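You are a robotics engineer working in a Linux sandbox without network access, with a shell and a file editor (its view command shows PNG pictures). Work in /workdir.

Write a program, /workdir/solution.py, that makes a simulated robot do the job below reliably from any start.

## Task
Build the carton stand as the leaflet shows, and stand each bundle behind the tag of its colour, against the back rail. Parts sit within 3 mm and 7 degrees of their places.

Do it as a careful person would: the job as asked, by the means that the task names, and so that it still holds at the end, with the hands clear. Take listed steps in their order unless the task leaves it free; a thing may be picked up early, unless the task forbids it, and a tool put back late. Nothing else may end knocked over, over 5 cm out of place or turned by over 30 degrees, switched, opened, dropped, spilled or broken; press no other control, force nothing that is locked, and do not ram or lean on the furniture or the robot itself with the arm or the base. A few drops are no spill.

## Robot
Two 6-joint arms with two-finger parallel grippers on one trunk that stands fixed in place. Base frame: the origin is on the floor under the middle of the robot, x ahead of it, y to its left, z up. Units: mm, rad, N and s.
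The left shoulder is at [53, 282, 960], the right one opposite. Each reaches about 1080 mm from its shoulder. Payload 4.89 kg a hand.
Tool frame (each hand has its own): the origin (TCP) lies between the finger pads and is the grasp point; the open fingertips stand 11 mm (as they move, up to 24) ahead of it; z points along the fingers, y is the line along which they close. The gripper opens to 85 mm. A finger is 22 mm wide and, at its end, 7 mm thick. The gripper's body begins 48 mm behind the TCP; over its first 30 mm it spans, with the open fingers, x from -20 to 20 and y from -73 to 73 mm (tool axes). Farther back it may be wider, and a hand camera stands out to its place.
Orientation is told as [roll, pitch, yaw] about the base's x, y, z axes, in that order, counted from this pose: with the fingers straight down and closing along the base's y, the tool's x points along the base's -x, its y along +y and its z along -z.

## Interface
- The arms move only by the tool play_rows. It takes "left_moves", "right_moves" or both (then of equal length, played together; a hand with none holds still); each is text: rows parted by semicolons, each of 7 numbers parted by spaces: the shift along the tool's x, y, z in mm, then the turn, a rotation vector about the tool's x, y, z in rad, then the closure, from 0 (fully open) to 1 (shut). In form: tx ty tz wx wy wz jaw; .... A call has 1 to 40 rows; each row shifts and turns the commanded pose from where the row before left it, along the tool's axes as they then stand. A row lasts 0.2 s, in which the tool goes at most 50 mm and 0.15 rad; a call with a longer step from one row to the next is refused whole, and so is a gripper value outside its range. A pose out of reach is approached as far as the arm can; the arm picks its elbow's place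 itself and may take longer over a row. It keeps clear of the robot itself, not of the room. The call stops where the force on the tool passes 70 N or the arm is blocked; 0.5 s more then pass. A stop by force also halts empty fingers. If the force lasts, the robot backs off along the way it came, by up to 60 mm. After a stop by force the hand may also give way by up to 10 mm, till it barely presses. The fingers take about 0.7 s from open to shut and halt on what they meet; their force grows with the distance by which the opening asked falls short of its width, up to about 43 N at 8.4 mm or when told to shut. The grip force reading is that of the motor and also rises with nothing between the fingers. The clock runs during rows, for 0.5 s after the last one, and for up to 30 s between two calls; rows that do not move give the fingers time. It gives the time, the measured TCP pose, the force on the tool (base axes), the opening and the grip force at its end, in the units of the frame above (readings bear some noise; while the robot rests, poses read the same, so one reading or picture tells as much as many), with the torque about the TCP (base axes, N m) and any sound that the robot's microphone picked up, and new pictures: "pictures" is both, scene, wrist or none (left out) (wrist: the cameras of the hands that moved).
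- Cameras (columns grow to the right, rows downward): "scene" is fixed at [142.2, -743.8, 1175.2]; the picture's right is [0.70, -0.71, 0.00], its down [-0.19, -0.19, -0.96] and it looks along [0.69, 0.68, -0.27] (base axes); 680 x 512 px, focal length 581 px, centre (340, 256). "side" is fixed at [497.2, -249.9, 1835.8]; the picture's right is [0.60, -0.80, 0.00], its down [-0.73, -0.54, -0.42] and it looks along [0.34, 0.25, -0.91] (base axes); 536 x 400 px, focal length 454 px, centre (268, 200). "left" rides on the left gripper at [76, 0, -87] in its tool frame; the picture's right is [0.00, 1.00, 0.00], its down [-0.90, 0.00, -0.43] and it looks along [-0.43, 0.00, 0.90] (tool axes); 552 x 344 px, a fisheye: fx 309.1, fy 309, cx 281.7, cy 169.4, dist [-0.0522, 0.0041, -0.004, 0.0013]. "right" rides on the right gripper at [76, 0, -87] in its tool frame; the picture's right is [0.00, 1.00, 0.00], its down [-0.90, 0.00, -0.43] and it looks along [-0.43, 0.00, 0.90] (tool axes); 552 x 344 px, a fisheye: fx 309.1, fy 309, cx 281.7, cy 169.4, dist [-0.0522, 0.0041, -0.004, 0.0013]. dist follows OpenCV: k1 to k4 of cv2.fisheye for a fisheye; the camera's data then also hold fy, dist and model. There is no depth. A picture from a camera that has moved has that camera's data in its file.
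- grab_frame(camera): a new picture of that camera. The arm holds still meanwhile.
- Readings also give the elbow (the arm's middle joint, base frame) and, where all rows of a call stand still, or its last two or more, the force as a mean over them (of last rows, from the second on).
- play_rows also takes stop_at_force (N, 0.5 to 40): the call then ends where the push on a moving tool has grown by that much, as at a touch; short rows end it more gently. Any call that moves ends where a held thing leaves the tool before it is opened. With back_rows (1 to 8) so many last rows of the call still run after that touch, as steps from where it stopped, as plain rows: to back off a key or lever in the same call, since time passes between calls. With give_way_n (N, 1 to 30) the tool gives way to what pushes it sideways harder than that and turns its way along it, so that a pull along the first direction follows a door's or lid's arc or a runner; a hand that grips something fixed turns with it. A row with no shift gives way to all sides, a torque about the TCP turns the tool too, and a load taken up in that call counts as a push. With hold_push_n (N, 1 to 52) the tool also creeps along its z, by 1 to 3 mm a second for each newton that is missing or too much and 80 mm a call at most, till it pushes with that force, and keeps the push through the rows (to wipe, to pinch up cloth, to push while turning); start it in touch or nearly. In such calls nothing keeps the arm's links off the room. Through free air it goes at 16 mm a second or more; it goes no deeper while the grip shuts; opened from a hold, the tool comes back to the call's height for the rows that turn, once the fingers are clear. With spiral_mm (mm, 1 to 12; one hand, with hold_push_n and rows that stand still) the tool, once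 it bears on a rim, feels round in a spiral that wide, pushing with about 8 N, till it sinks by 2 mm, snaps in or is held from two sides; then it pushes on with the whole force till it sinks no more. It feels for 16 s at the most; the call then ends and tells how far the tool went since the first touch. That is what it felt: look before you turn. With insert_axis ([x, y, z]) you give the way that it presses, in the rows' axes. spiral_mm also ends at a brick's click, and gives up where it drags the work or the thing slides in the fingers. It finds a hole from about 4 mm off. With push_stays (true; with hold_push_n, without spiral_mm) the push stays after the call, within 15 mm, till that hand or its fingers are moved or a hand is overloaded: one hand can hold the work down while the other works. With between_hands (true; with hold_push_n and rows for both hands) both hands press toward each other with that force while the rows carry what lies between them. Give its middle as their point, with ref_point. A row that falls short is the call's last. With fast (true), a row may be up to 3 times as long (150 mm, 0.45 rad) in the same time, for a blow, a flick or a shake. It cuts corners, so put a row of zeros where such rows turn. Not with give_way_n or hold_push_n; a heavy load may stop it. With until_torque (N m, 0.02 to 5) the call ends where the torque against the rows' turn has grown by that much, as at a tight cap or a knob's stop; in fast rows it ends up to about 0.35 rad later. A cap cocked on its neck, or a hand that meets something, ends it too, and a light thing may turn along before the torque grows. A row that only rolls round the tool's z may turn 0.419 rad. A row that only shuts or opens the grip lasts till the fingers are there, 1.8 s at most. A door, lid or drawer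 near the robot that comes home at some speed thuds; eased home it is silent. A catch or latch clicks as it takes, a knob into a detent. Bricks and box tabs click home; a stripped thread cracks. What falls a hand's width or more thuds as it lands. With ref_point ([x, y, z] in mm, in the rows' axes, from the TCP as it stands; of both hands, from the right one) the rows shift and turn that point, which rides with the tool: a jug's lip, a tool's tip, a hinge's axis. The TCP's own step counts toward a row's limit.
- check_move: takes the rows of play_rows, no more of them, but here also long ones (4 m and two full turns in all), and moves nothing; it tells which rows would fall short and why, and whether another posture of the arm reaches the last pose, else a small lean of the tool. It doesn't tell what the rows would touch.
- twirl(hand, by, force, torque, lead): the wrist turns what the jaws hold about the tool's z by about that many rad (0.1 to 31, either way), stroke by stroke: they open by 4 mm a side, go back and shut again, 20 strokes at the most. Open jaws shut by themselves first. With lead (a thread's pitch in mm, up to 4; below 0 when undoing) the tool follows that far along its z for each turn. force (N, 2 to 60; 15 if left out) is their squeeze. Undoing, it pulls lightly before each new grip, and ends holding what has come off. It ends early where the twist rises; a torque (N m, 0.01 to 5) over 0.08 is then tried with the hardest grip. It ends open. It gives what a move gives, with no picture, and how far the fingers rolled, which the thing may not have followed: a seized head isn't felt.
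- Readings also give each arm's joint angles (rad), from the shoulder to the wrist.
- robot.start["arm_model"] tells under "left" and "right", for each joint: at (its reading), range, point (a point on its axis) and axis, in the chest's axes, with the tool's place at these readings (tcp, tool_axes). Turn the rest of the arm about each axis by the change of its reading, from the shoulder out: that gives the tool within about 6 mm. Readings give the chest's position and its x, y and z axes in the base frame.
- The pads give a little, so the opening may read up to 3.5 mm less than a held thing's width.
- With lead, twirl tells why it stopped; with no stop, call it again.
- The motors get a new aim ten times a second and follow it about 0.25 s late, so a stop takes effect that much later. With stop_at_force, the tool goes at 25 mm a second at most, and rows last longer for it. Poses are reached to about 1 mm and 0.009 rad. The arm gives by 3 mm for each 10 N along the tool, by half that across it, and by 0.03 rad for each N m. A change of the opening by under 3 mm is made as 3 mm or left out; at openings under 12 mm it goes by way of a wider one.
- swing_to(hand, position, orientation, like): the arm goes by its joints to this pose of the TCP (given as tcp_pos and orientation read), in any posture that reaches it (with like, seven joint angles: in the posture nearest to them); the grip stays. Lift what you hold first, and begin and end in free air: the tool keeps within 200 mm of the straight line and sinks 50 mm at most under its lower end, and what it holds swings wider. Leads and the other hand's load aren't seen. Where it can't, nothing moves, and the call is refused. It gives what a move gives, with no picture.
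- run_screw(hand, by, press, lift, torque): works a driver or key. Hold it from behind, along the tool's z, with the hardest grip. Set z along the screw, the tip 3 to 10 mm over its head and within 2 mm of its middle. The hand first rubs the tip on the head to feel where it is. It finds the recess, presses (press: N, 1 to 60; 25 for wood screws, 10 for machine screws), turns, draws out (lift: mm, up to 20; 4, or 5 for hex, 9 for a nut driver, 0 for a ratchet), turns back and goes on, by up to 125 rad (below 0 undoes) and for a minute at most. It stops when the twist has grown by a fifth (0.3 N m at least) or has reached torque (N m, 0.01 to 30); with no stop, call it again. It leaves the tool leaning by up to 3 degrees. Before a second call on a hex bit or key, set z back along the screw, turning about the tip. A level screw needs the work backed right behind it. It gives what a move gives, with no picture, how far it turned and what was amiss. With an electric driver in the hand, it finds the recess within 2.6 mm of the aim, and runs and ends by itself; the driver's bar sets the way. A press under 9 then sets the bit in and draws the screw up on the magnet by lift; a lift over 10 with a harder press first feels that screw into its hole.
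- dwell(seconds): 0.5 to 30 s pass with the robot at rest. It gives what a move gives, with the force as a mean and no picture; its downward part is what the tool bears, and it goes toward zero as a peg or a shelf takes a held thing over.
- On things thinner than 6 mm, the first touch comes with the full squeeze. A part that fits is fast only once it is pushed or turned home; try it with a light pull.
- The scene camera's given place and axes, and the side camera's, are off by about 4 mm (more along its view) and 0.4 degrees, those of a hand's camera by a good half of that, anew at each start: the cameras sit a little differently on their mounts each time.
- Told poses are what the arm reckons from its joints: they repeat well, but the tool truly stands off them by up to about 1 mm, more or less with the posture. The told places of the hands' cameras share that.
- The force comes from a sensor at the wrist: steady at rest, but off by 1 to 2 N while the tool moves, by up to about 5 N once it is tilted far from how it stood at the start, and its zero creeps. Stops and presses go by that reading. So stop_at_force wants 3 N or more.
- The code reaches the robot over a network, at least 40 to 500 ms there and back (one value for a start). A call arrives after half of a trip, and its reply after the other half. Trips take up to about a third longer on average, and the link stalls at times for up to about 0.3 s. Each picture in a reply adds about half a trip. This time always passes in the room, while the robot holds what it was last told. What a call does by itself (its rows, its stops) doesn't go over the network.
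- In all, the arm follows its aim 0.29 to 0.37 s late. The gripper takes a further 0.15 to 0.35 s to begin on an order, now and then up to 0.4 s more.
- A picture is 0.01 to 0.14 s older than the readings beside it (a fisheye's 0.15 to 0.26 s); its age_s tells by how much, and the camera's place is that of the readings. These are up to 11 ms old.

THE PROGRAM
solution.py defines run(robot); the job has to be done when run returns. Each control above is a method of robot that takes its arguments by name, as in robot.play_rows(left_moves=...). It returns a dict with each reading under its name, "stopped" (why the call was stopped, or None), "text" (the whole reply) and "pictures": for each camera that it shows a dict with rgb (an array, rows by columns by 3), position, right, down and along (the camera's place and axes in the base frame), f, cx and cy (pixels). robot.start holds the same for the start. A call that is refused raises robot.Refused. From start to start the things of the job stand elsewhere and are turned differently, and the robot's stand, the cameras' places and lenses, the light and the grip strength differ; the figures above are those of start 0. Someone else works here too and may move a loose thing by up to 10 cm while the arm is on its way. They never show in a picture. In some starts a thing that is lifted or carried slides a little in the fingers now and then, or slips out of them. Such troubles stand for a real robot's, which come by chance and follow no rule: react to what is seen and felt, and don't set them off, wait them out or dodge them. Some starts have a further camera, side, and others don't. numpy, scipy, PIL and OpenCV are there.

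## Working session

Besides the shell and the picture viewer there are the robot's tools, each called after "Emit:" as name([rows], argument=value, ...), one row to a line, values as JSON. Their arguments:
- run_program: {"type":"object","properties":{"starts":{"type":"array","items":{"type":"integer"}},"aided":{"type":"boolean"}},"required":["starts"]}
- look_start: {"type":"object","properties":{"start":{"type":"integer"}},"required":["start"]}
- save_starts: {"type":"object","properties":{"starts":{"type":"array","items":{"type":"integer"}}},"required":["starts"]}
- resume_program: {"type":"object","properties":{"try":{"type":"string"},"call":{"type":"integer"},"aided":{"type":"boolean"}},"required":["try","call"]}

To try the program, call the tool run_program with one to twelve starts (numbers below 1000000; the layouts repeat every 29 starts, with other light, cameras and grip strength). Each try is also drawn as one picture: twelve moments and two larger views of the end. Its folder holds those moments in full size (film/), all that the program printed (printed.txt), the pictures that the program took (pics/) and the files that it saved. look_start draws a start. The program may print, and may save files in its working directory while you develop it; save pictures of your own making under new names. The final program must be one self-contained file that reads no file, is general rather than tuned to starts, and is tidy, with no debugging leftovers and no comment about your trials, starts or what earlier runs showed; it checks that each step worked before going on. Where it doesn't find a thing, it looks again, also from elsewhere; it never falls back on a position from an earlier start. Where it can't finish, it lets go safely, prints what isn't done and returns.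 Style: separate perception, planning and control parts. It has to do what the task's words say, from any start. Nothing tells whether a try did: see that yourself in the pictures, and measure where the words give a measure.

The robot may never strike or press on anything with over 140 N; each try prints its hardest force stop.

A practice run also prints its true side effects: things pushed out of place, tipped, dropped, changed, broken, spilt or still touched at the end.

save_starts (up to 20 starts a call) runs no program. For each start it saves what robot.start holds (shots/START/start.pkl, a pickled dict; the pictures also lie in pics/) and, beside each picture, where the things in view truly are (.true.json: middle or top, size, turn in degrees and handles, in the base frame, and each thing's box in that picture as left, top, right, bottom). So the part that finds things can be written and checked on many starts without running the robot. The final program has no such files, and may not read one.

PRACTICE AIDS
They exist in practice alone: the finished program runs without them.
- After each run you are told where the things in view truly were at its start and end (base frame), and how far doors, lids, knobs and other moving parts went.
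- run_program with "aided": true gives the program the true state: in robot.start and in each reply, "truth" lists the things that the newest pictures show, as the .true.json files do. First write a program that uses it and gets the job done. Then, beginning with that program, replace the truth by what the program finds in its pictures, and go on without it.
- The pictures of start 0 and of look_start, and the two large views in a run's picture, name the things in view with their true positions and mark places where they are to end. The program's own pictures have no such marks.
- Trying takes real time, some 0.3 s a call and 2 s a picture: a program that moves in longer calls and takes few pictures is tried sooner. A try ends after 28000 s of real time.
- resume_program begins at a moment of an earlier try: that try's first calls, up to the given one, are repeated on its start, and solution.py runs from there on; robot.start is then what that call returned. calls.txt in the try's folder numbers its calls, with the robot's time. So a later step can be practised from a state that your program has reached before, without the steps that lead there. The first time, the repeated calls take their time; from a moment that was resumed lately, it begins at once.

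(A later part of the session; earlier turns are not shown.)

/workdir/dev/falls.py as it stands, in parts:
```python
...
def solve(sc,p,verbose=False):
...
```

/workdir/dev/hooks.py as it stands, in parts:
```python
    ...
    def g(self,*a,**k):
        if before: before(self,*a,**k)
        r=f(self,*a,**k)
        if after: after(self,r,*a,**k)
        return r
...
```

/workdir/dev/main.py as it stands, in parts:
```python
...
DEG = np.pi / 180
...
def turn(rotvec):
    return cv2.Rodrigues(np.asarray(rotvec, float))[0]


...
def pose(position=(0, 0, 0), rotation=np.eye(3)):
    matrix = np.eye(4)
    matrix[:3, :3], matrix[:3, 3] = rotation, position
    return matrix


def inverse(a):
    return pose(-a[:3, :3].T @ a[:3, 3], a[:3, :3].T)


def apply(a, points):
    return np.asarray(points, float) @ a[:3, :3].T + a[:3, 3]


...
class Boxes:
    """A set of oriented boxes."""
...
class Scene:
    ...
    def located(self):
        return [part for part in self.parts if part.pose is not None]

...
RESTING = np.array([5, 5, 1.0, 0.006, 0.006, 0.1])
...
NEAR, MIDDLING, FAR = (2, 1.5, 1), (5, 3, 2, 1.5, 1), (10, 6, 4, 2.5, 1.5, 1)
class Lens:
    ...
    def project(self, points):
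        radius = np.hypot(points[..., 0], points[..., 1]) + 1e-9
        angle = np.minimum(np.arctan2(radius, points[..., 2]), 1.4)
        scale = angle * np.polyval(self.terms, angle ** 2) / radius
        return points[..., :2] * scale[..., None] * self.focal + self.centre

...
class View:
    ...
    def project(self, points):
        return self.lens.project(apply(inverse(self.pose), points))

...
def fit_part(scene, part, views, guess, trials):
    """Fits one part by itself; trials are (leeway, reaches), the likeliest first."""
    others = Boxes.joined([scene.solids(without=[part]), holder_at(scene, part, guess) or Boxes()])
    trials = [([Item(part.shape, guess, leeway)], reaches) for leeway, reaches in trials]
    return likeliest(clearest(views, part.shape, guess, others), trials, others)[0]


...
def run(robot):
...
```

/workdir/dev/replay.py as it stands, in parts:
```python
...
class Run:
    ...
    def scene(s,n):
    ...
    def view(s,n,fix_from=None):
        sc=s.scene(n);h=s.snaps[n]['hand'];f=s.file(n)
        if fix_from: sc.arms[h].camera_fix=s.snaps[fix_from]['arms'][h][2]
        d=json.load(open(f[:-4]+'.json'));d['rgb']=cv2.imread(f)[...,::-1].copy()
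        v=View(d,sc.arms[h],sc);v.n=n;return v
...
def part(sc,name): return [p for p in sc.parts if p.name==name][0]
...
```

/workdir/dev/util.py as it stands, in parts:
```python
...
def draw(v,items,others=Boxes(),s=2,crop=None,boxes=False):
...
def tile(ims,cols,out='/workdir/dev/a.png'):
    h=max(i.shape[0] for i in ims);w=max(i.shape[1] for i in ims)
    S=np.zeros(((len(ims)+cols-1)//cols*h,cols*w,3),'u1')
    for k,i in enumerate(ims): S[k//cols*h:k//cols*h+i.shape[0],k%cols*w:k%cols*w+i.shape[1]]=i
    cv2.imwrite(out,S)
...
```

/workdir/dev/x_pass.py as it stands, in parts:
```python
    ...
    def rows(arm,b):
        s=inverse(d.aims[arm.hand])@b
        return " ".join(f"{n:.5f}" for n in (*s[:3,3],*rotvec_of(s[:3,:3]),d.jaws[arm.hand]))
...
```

View /workdir/dev/a.png

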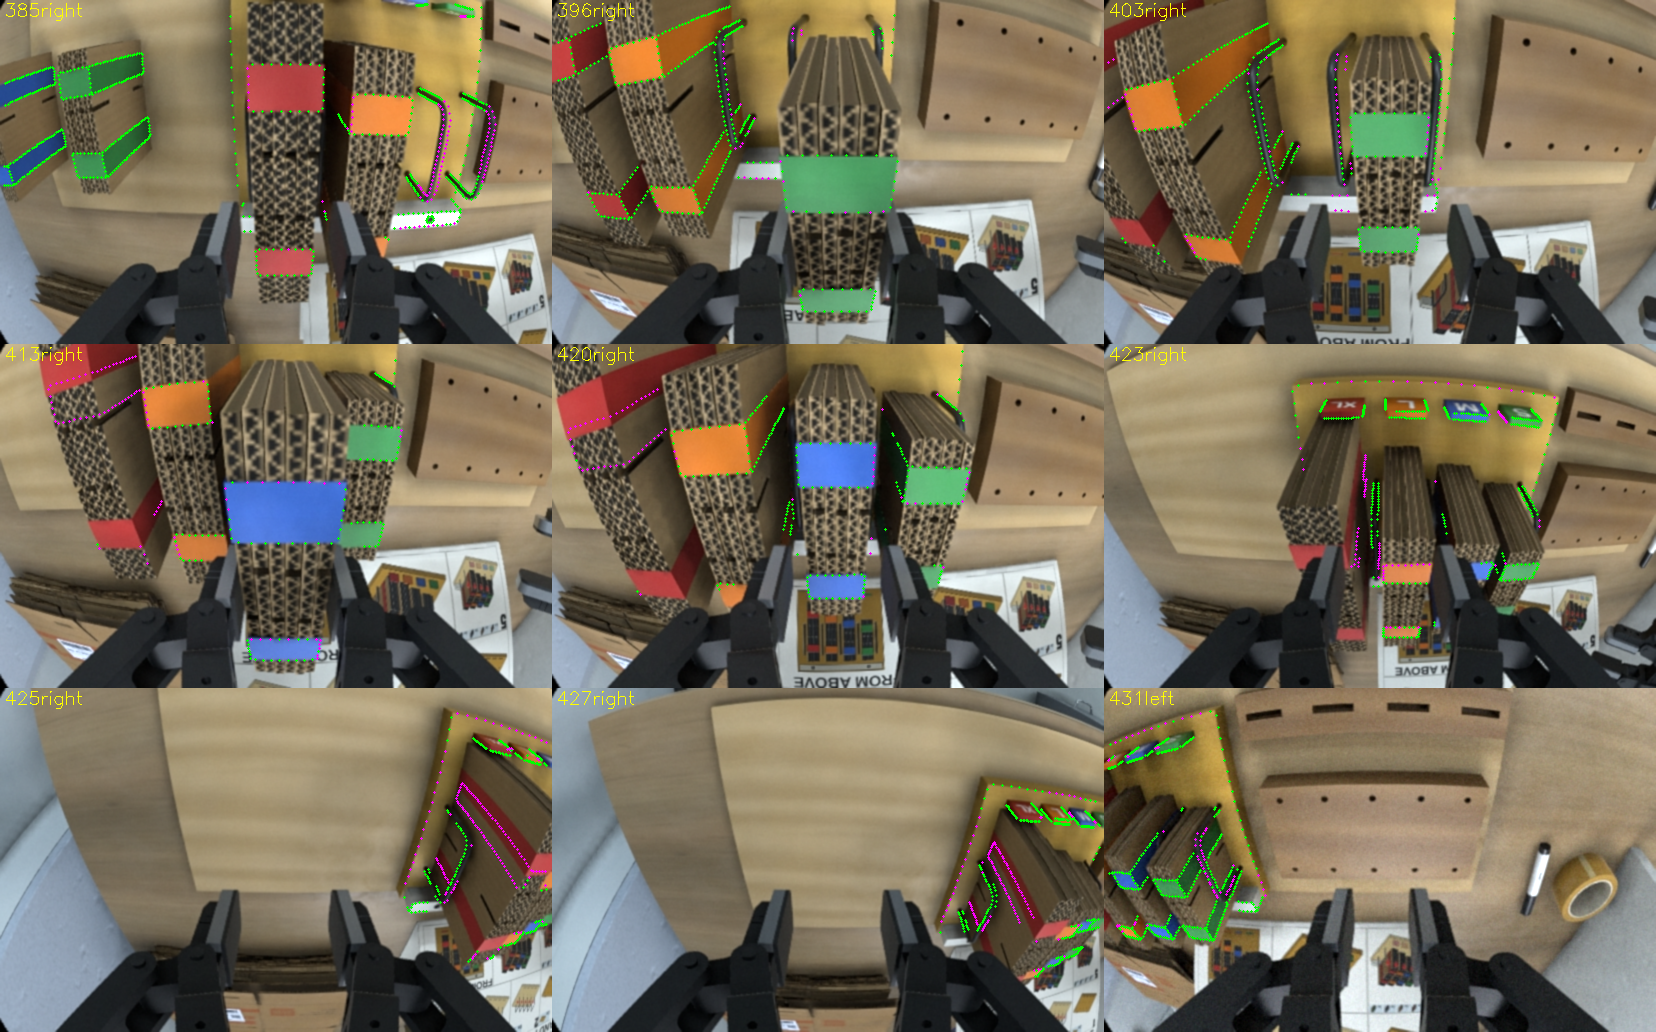

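```bash
cd /workdir/dev; export OMP_NUM_THREADS=1; cat util.py; cat > /tmp/v.py <<'E'
from replay import *
r=Run('019_start34')
sc=r.scene(433);red=part(sc,'red bundle');red.pose=pose((829.34,-150.97,780.5),turn(2.2*DEG*Z))
ims=[]
for n in (425,427,423,429):
    v=r.view(n);ims.append(draw(v,[(p.shape,p.pose) for p in sc.located()],Boxes(),s=1.5))
sc=r.scene(75)
for n in (35,33):
    v=r.view(n);ims.append(draw(v,[(p.shape,p.pose) for p in sc.located()],Boxes(),s=1.5))
tile(ims,2)
E
PYTHONPATH=. python /tmp/v.py
```

```text
import sys;sys.path.insert(0,'/workdir/dev')
from main import *
import main,json,pickle,glob,time
np.set_printoptions(precision=2,suppress=True,linewidth=200)
def loadview(f,gap=85,fix=None):
    d=json.load(open(f[:-4]+'.json'));d['rgb']=cv2.imread(f)[...,::-1].copy()
    sc=Scene();h='left' if 'left' in f else 'right';sc.arms={h:sc.arms[h]};a=sc.arms[h];a.gap=gap
    if fix: a.camera_fix=fix[a.hand]
    a.tool=pose(d['position'],frame(np.array(d['down']),np.array(d['along'])))@inverse(CAMERA_ON_TOOL)
    v=View(d,a,sc);v.tool=a.tool;return v
def draw(v,items,others=Boxes(),s=2,crop=None,boxes=False):
    im=cv2.resize(np.clip(v.rgb*1.1,0,255).astype('u1'),None,fx=s,fy=s,interpolation=cv2.INTER_CUBIC)
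    for k,(sh,w) in enumerate(items):
        rest=[a.boxes.at(b) for j,(a,b) in enumerate(items) if j!=k]
        e=find_edges(v,v.pose,sh,w,Boxes.joined([others,v.blind,*rest]),1)
        for p,f,m in zip(v.project(e.points),e.found,e.miss):
            cv2.circle(im,tuple(np.round((p+.5)*s-.5).astype(int)),1,(0,255,0) if f and abs(m)<1.2 else (255,0,255),-1)
    if boxes:
        for p in v.project(v.blind.only(slice(0,14)).skin(5)): cv2.circle(im,tuple(np.round((p+.5)*s).astype(int)),0,(0,255,255),-1)
    if crop: im=im[crop[1]*s:crop[3]*s,crop[0]*s:crop[2]*s]
    return im[...,::-1].copy()
def tile(ims,cols,out='/workdir/dev/a.png'):
    h=max(i.shape[0] for i in ims);w=max(i.shape[1] for i in ims)
    S=np.zeros(((len(ims)+cols-1)//cols*h,cols*w,3),'u1')
    for k,i in enumerate(ims): S[k//cols*h:k//cols*h+i.shape[0],k%cols*w:k%cols*w+i.shape[1]]=i
    cv2.imwrite(out,S)
def P6(p): return np.r_[p[:3,3],rotvec_of(p[:3,:3])/DEG]Traceback (most recent call last):
  File "/tmp/v.py", line 1, in <module>
    from replay import *
  File "/workdir/dev/replay.py", line 1, in <module>
    from util import *
  File "/workdir/dev/util.py", line 2, in <module>
    from main import *
  File "/workdir/dev/main.py", line 16, in <module>
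    import cv2
ModuleNotFoundError: No module named 'cv2'
```

View /workdir/dev/a.png

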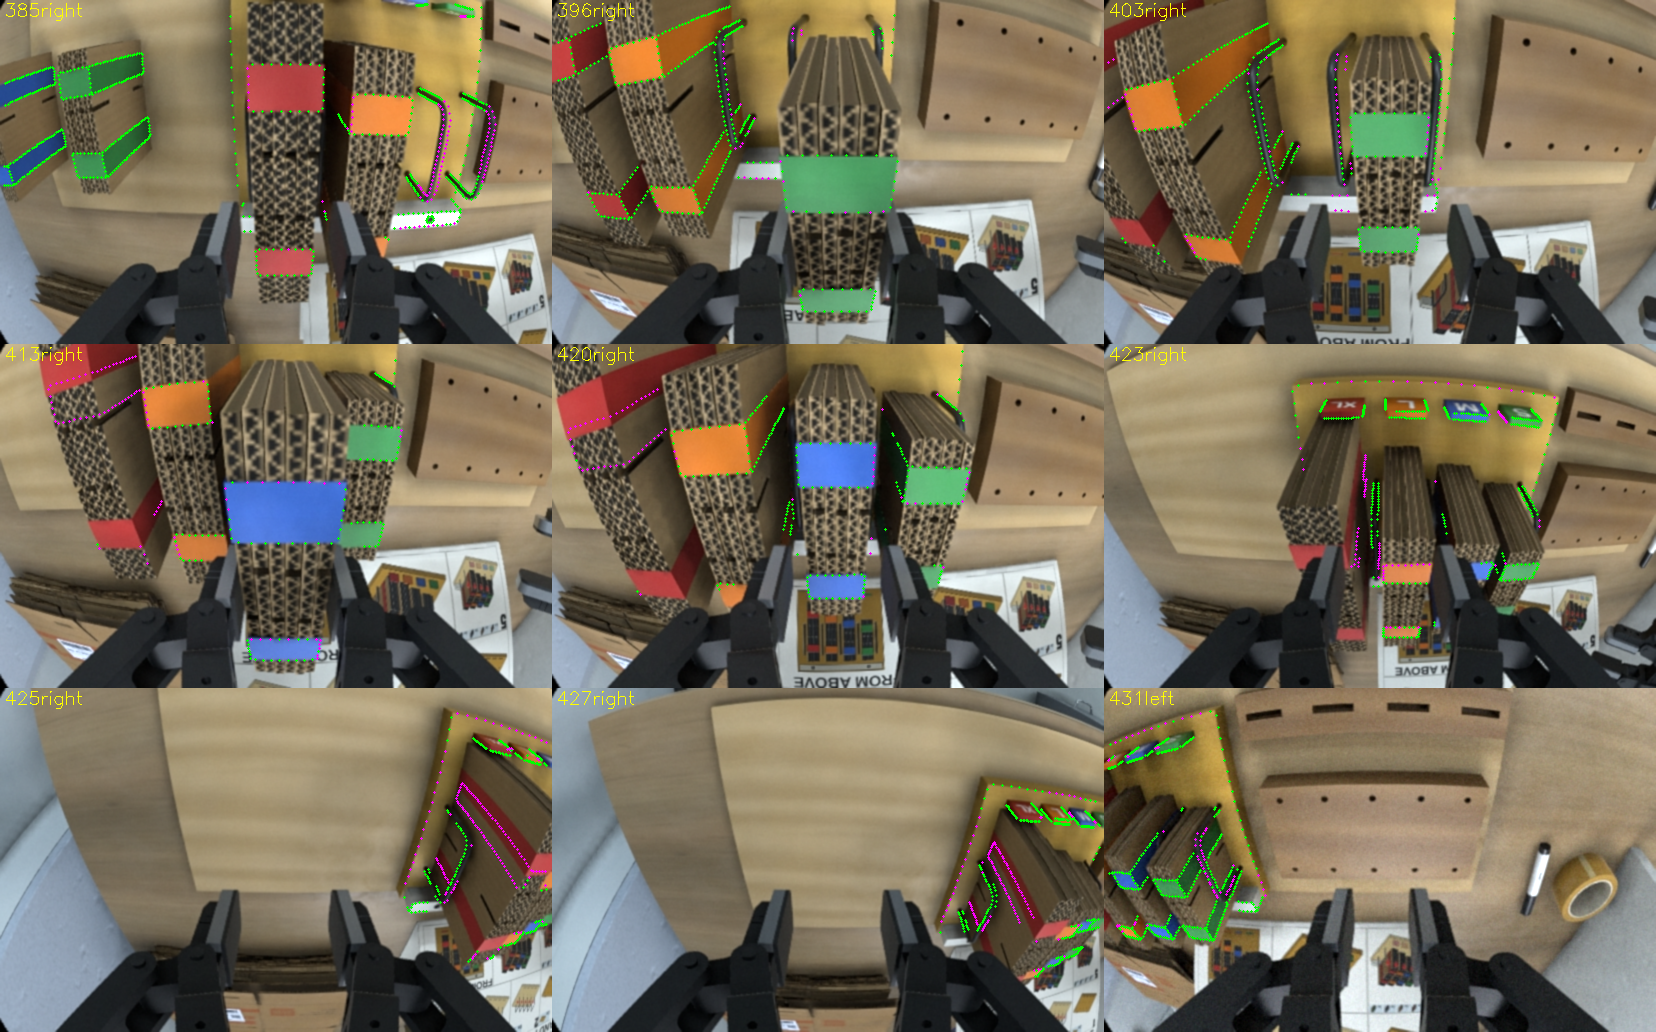

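```bash
cd /workdir/dev; export OMP_NUM_THREADS=1; echo $PYTHONPATH; cat > run.sh <<'E'
#!/bin/bash
# run.sh script.py args: runs with dev on the path
cd /workdir/dev; OMP_NUM_THREADS=1 PYTHONPATH=/workdir/dev:$PYTHONPATH python "$@"
E
chmod +x run.sh; ./run.sh /tmp/v.py
```

```text
  File "/tmp/v.py", line 7, in <module>
    sc=r.scene(75)
  File "/workdir/dev/replay.py", line 6, in scene
    d=s.snaps[n];sc=Scene()
      ~~~~~~~^^^
KeyError: 75
```

View /workdir/dev/a.png

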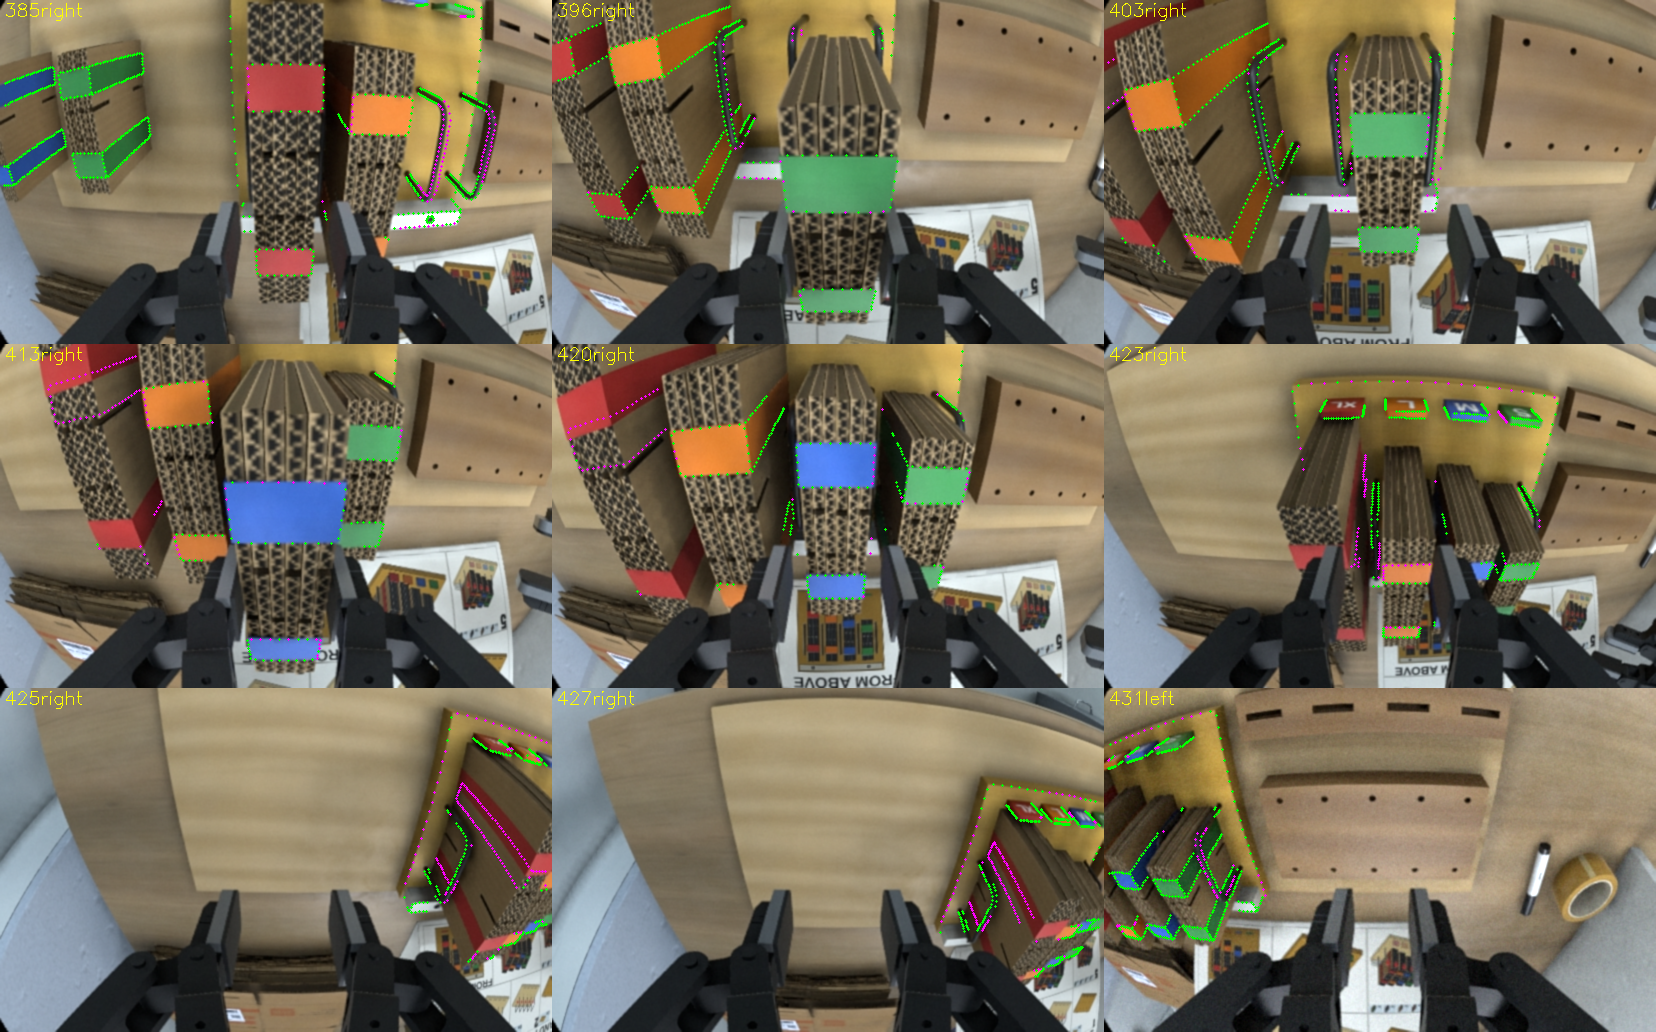

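```bash
cd /workdir/dev; sed -i 's/r.scene(75)/r.scene(min(k for k in r.snaps if k>75))/' /tmp/v.py; ./run.sh /tmp/v.py && echo ok
```

```text
ok
```

View /workdir/dev/a.png

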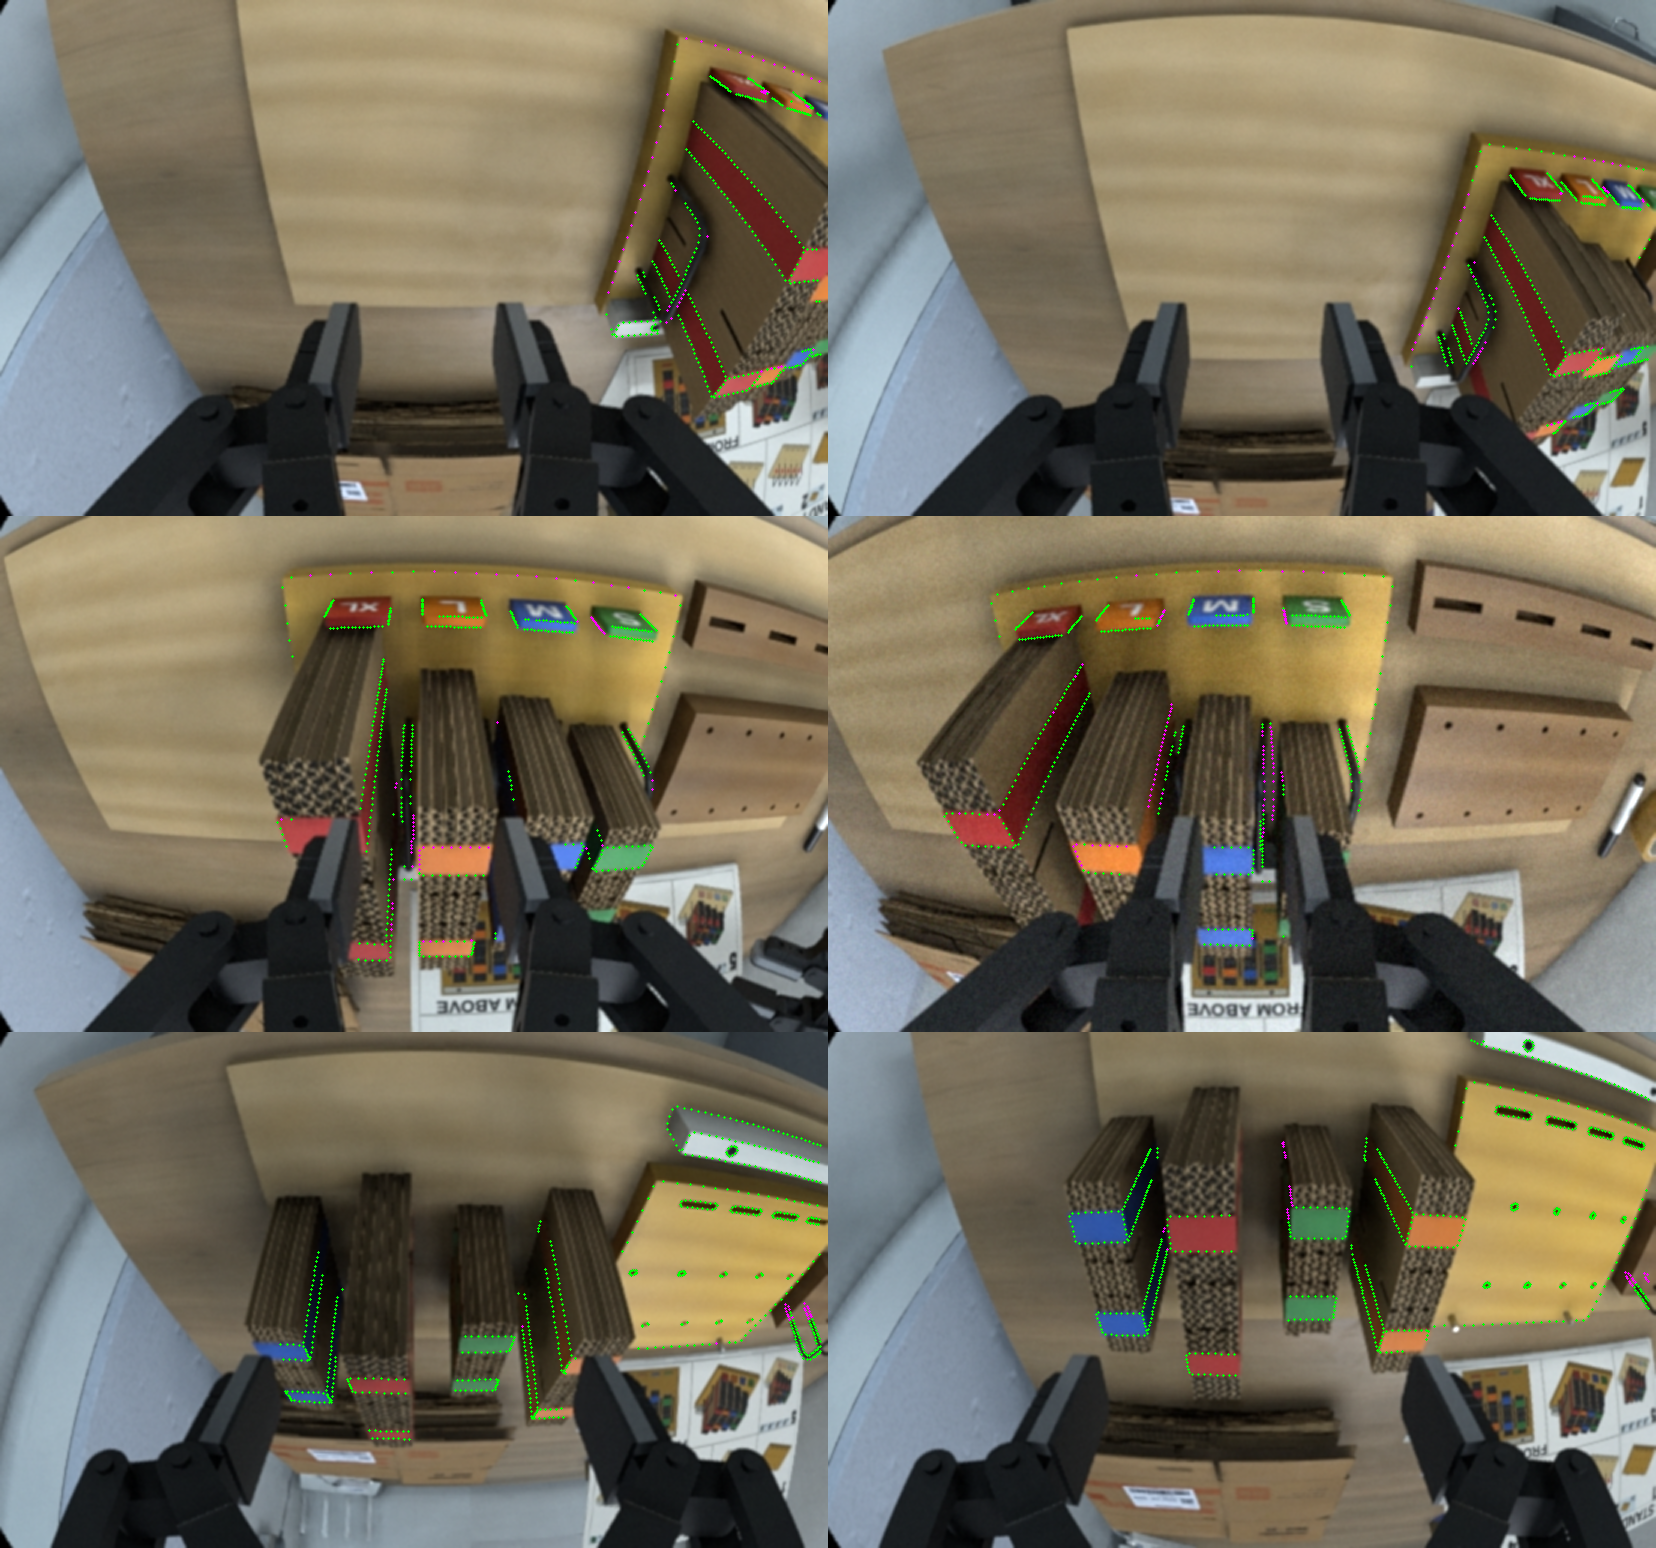

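```bash
cd /workdir/dev; cat > /tmp/v.py <<'E'
from replay import *
r=Run('019_start34')
_s=main.support_of
def so(rows,hits):
    rr = rows / (np.linalg.norm(rows[:, :3], axis=1, keepdims=True) + 1e-9) * np.repeat([1, 0.008], 3)
    found, visible = (some.T @ some + 2 * np.eye(6) for some in (rr[hits], rr))
    w,V=np.linalg.eig(np.linalg.solve(visible, found))
    print(len(hits),hits.mean(),np.sort(w.real),V[:,w.real.argmin()].real)
    return _s(rows,hits)
main.support_of=so
_f=main.find_edges
def fe(view,camera,shape,where,bl,reach):
    e=_f(view,camera,shape,where,bl,reach);last[view.n]=(view,e,camera);return e
main.find_edges=fe
ims=[]
def show():
    for n,(v,e,cam) in last.items():
        s=1.5;im=cv2.resize(np.clip(v.rgb*1.1,0,255).astype('u1'),None,fx=s,fy=s)
        for p,f,m in zip(v.lens.project(apply(inverse(cam),e.points)),e.found,e.miss):
            cv2.circle(im,tuple(np.round((p+.5)*s-.5).astype(int)),1,(0,255,0) if f and abs(m)<1.2 else (255,0,255),-1)
        ims.append(im[...,::-1].copy())
sc=r.scene(433);red=part(sc,'red bundle');last={}
vs=[r.view(n) for n in (423,425,427,429)]
print(fit_part(sc,red,vs,red.pose,((RESTING,FAR),))[1:]);show()
sc=r.scene(min(k for k in r.snaps if k>75));g=part(sc,'green bundle');last={}
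vs=[r.view(n) for n in (25,35,31,33)]
print(fit_part(sc,g,vs,g.pose,((RESTING,FAR),))[1:]);show()
tile([cv2.resize(i,None,fx=.66,fy=.66,interpolation=cv2.INTER_AREA) for i in ims],3)
E
./run.sh /tmp/v.py && echo ok
```

```text
473 0.572938689217759 [0.22 0.28 0.5  0.59 0.69 0.91] [ 0.23 -0.06  0.39 -0.32  0.72 -0.42]
(np.float64(0.5222722255018357), 473)
241 0.8713692946058091 [0.3  0.8  0.95 0.99 1.   1.  ] [-0.14  0.41  0.09  0.85  0.09 -0.28]
(np.float64(0.5992159524539957), 241)
ok
```

View /workdir/dev/a.png

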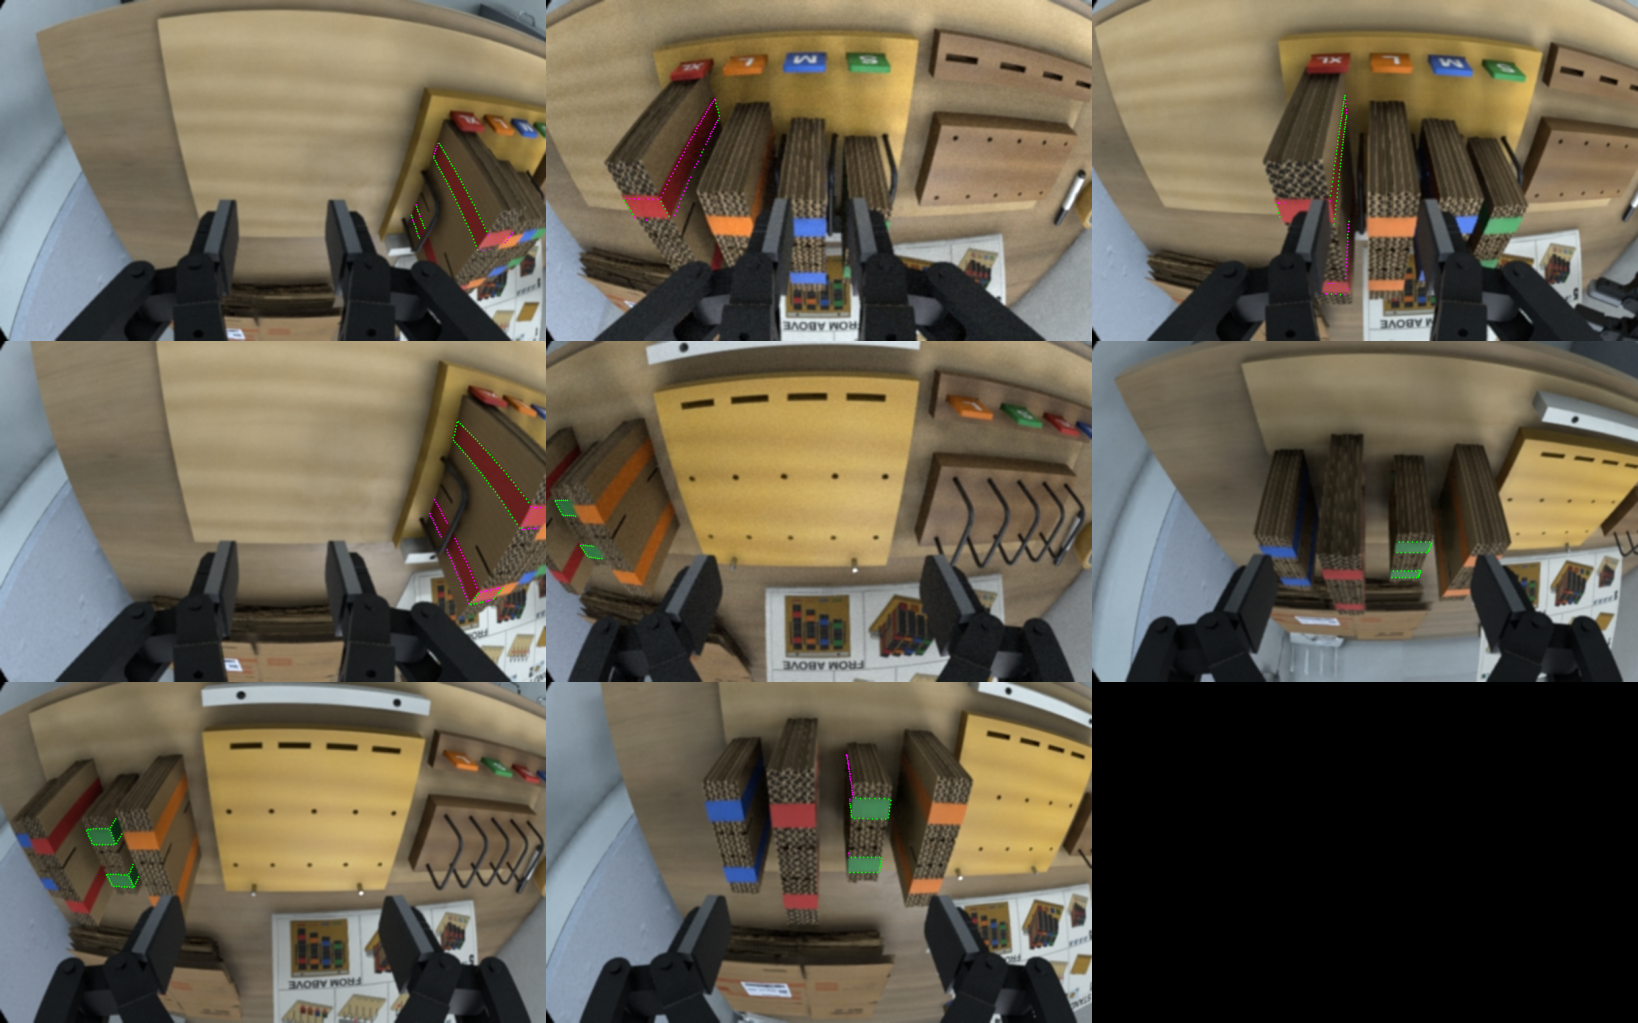

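```bash
cd /workdir/dev; grep -n "blue tag\|tag blue" ../runs/019_start36/log.txt | cut -c1-200 | sed -n 3,40p; sed -n '/\[ *16[0-9] /p' ../runs/019_start36/log.txt | cut -c1-220; ./run.sh replay.py 019_start36 $(./run.sh -c "
from replay import *
r=Run('019_start36');print(*[k for k in sorted(r.snaps) if 166<k<192][:9])") && echo ok
```

```text
202:[157   320s] PICK blue tag      left  cost  3.1 site [ 0.  0. 41.] w 6 tilt  0 roll   98 str 518 room 9.0 open 24 at [682. 387. 816.] cpu 0.2
205:[160   325s]    fit tag blue [160] sup 1.00 n 62 moved [-0.16  0.19 -0.03 -0.    0.03 -0.12] to [681.95 387.39 761.35]
209:[163   332s] PUT  blue tag      left  cost  1.5 site [ 0.  0. 41.] w 6 tilt  0 roll   68 str 632 room 9.0 open 24 lean 0 cpu 0.0
211:[164   337s] TROUBLE the blue tag slipped out of the left hand
238:[186   374s]    fit tag blue [180, 174, 182, 170] sup 0.78 n 99 moved [ 2.21 -0.76  0.16 -0.02  0.03  0.55] to [995.75  94.51 761.54]
239:[186   374s]    fit tag blue [170, 186, 172, 180] sup 0.92 n 96 moved [ 2.68  1.52 -0.1   0.02  0.02 -2.73] to [684.22 520.79 761.28]
240:[186   374s]    fit tag blue [186, 172, 180, 184] sup 0.89 n 9 moved [ 1.4   1.8   0.16 -0.    0.01  3.79] to [622.95 515.08 761.54]
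241:[186   374s]    fit tag blue [182, 180, 174, 170] sup 0.78 n 89 moved [ 2.72 -5.1   0.12  0.01  0.   -0.63] to [984.26  98.17 761.5 ]
242:[186   374s]    fit tag blue [184, 172, 170, 180] sup 0.94 n 80 moved [ 1.   -3.56 -0.03 -0.02  0.01  9.54] to [684.54 529.71 761.35]
243:[186   374s]    fit tag blue [170, 186, 172, 180] sup 0.87 n 82 moved [ 3.99  5.93  0.14  0.01  0.03 -2.8 ] to [683.53 511.2  761.52]
244:[186   374s]    fit tag blue [180, 174, 182, 170] sup 0.83 n 98 moved [-0.93  3.25  0.15 -0.02  0.05  9.43] to [1002.61   88.53  761.53]
245:[186   374s]    fit tag blue [184, 186, 172, 180] sup 0.80 n 5 moved [ 1.05 -2.99  0.03  0.02  0.01  7.22] to [634.59 518.28 761.41]
254:[186   374s] PART blue tag [684.22 520.79 761.38   0.     0.    -2.73]  
261:[186   374s] FOUND blue tag [684. 521. 786.] up [-0.  0.  1.]
262:[186   374s] PICK blue tag      left  cost  3.3 site [ 0.  0. 41.] w 6 tilt  0 roll  -66 str 527 room 9.0 open 24 at [684. 521. 816.] cpu 0.1
265:[189   385s]    fit tag blue [189] sup 0.00 n 62 moved [0. 0. 0. 0. 0. 0.] to [684.22 520.79 761.38]
266:[189   385s]    fit tag blue [189] sup 0.00 n 62 moved [0. 0. 0. 0. 0. 0.] to [684.22 520.79 761.38]
267:[189   385s]    fit tag blue [189] sup 0.00 n 62 moved [0. 0. 0. 0. 0. 0.] to [684.22 520.79 761.38]
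268:[189   385s] TROUBLE the blue tag is no longer where it was
297:[211   424s]    fit tag blue [209, 203, 205, 207] sup 0.98 n 221 moved [-2.15 -0.91 -2.81 -9.03 13.67 -2.23] to [701.5  565.99 767.28]
306:[211   424s] PART blue tag [699.5  516.03 766.76 -89.4    0.94  -2.64]  
313:[211   424s] FOUND blue tag [701. 541. 767.] up [ 0.02 -1.    0.01]
354:[244   506s] TROUBLE no hand gets the blue tag to its place
371:[258   533s]    fit tag blue [256, 258, 250, 252] sup 1.00 n 89 moved [ 0.14 -0.    0.01 -0.    0.   -0.29] to [699.64 516.03 766.76]
386:[258   533s] PART blue tag [699.64 516.03 766.76 -89.4    1.17  -2.87]  
393:[258   533s] FOUND blue tag [701. 541. 767.] up [ 0.02 -1.    0.01]
395:[258   533s] TROUBLE no hand gets the blue tag to its place
410:[270   552s]    fit tag blue [268, 270, 262, 264] sup 0.99 n 89 moved [ 0.01  0.1  -0.01 -0.    0.   -0.17] to [699.66 516.13 766.76]
425:[270   552s] PART blue tag [699.66 516.13 766.76 -89.4    1.3   -3.  ]  
432:[270   552s] FOUND blue tag [701. 541. 767.] up [ 0.02 -1.    0.01]
434:[270   552s] TROUBLE no hand gets the blue tag to its place
451:[282   570s]    fit tag blue [280, 282, 274, 276] sup 0.99 n 89 moved [ 0.1   0.06  0.   -0.    0.   -0.07] to [699.75 516.19 766.76]
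466:[282   570s] PART blue tag [699.75 516.19 766.76 -89.41   1.35  -3.05]  
473:[282   570s] FOUND blue tag [701. 541. 767.] up [ 0.02 -1.    0.01]
475:[282   570s] TROUBLE no hand gets the blue tag to its place
490:[294   589s]    fit tag blue [292, 294, 286, 288] sup 0.96 n 90 moved [-0.06  0.06 -0.02 -0.01 -0.   -0.06] to [699.7  516.25 766.74]
505:[294   589s] PART blue tag [699.7  516.25 766.74 -89.41   1.39  -3.09]  
512:[294   589s] FOUND blue tag [701. 541. 767.] up [ 0.02 -1.    0.01]
[160   325s]    fit tag blue [160] sup 1.00 n 62 moved [-0.16  0.19 -0.03 -0.    0.03 -0.12] to [681.95 387.39 761.35]
[161   328s]    play left 12 {'stop_at_force': 6} at [681.7 387.  815.9] err [-0.25 -0.39  0.27 -0.11 -0.12  0.17] F [ 0.2 -0.4  0.7] gap 24.1 0.1  
[162   330s]    play left 3  at [681.8 386.9 816. ] err [-0.15 -0.49  0.37  0.28  0.18  0.23] F [0.2 0.  1. ] gap 6.1 29.7  
[163   332s]    play left 8 {'stop_at_force': 15} at [681.6 387.5 845.5] err [-0.35  0.11 -0.13  0.28  0.3   0.23] F [-0.3 -0.1  0.2] gap 6.1 29.6  
[163   332s] PUT  blue tag      left  cost  1.5 site [ 0.  0. 41.] w 6 tilt  0 roll   68 str 632 room 9.0 open 24 lean 0 cpu 0.0
[164   337s]    play right 15  at [ 440.4 -420.4 1038.6] err [ 0.4  -0.4   1.22  0.   -0.06  0.23] F [ 0.6  0.2 -0.3] gap 85.3 0.0  
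[164   337s] TROUBLE the blue tag slipped out of the left hand
[165   337s]    LOST in play left 23 from [681.5 387.4 845.5] at [682.1 361.3 895.3] gap 0.0 stopped in row 6 (left hand): the held thing left the tool; the comman
[166   340s]    play left 5  at [681.7 361.9 967.2] err [-0.4   0.6  -0.18 -0.12  0.05  0.  ] F [-0.1 -0.3  0.8] gap 0.0 25.5  
[167   344s]    play left 16  at [703.7  65.3 971.1] err [ 0.26 -0.53  0.03  0.22 -0.3   0.17] F [-0.2  0.4  0.9] gap 0.0 25.2  
[169   347s]    play left 10  at [733.7 306.5 970.7] err [ 0.26  0.67 -0.37  0.11 -0.3   0.14] F [-0.2  0.7  1.4] gap 0.0 25.1  
ok
```

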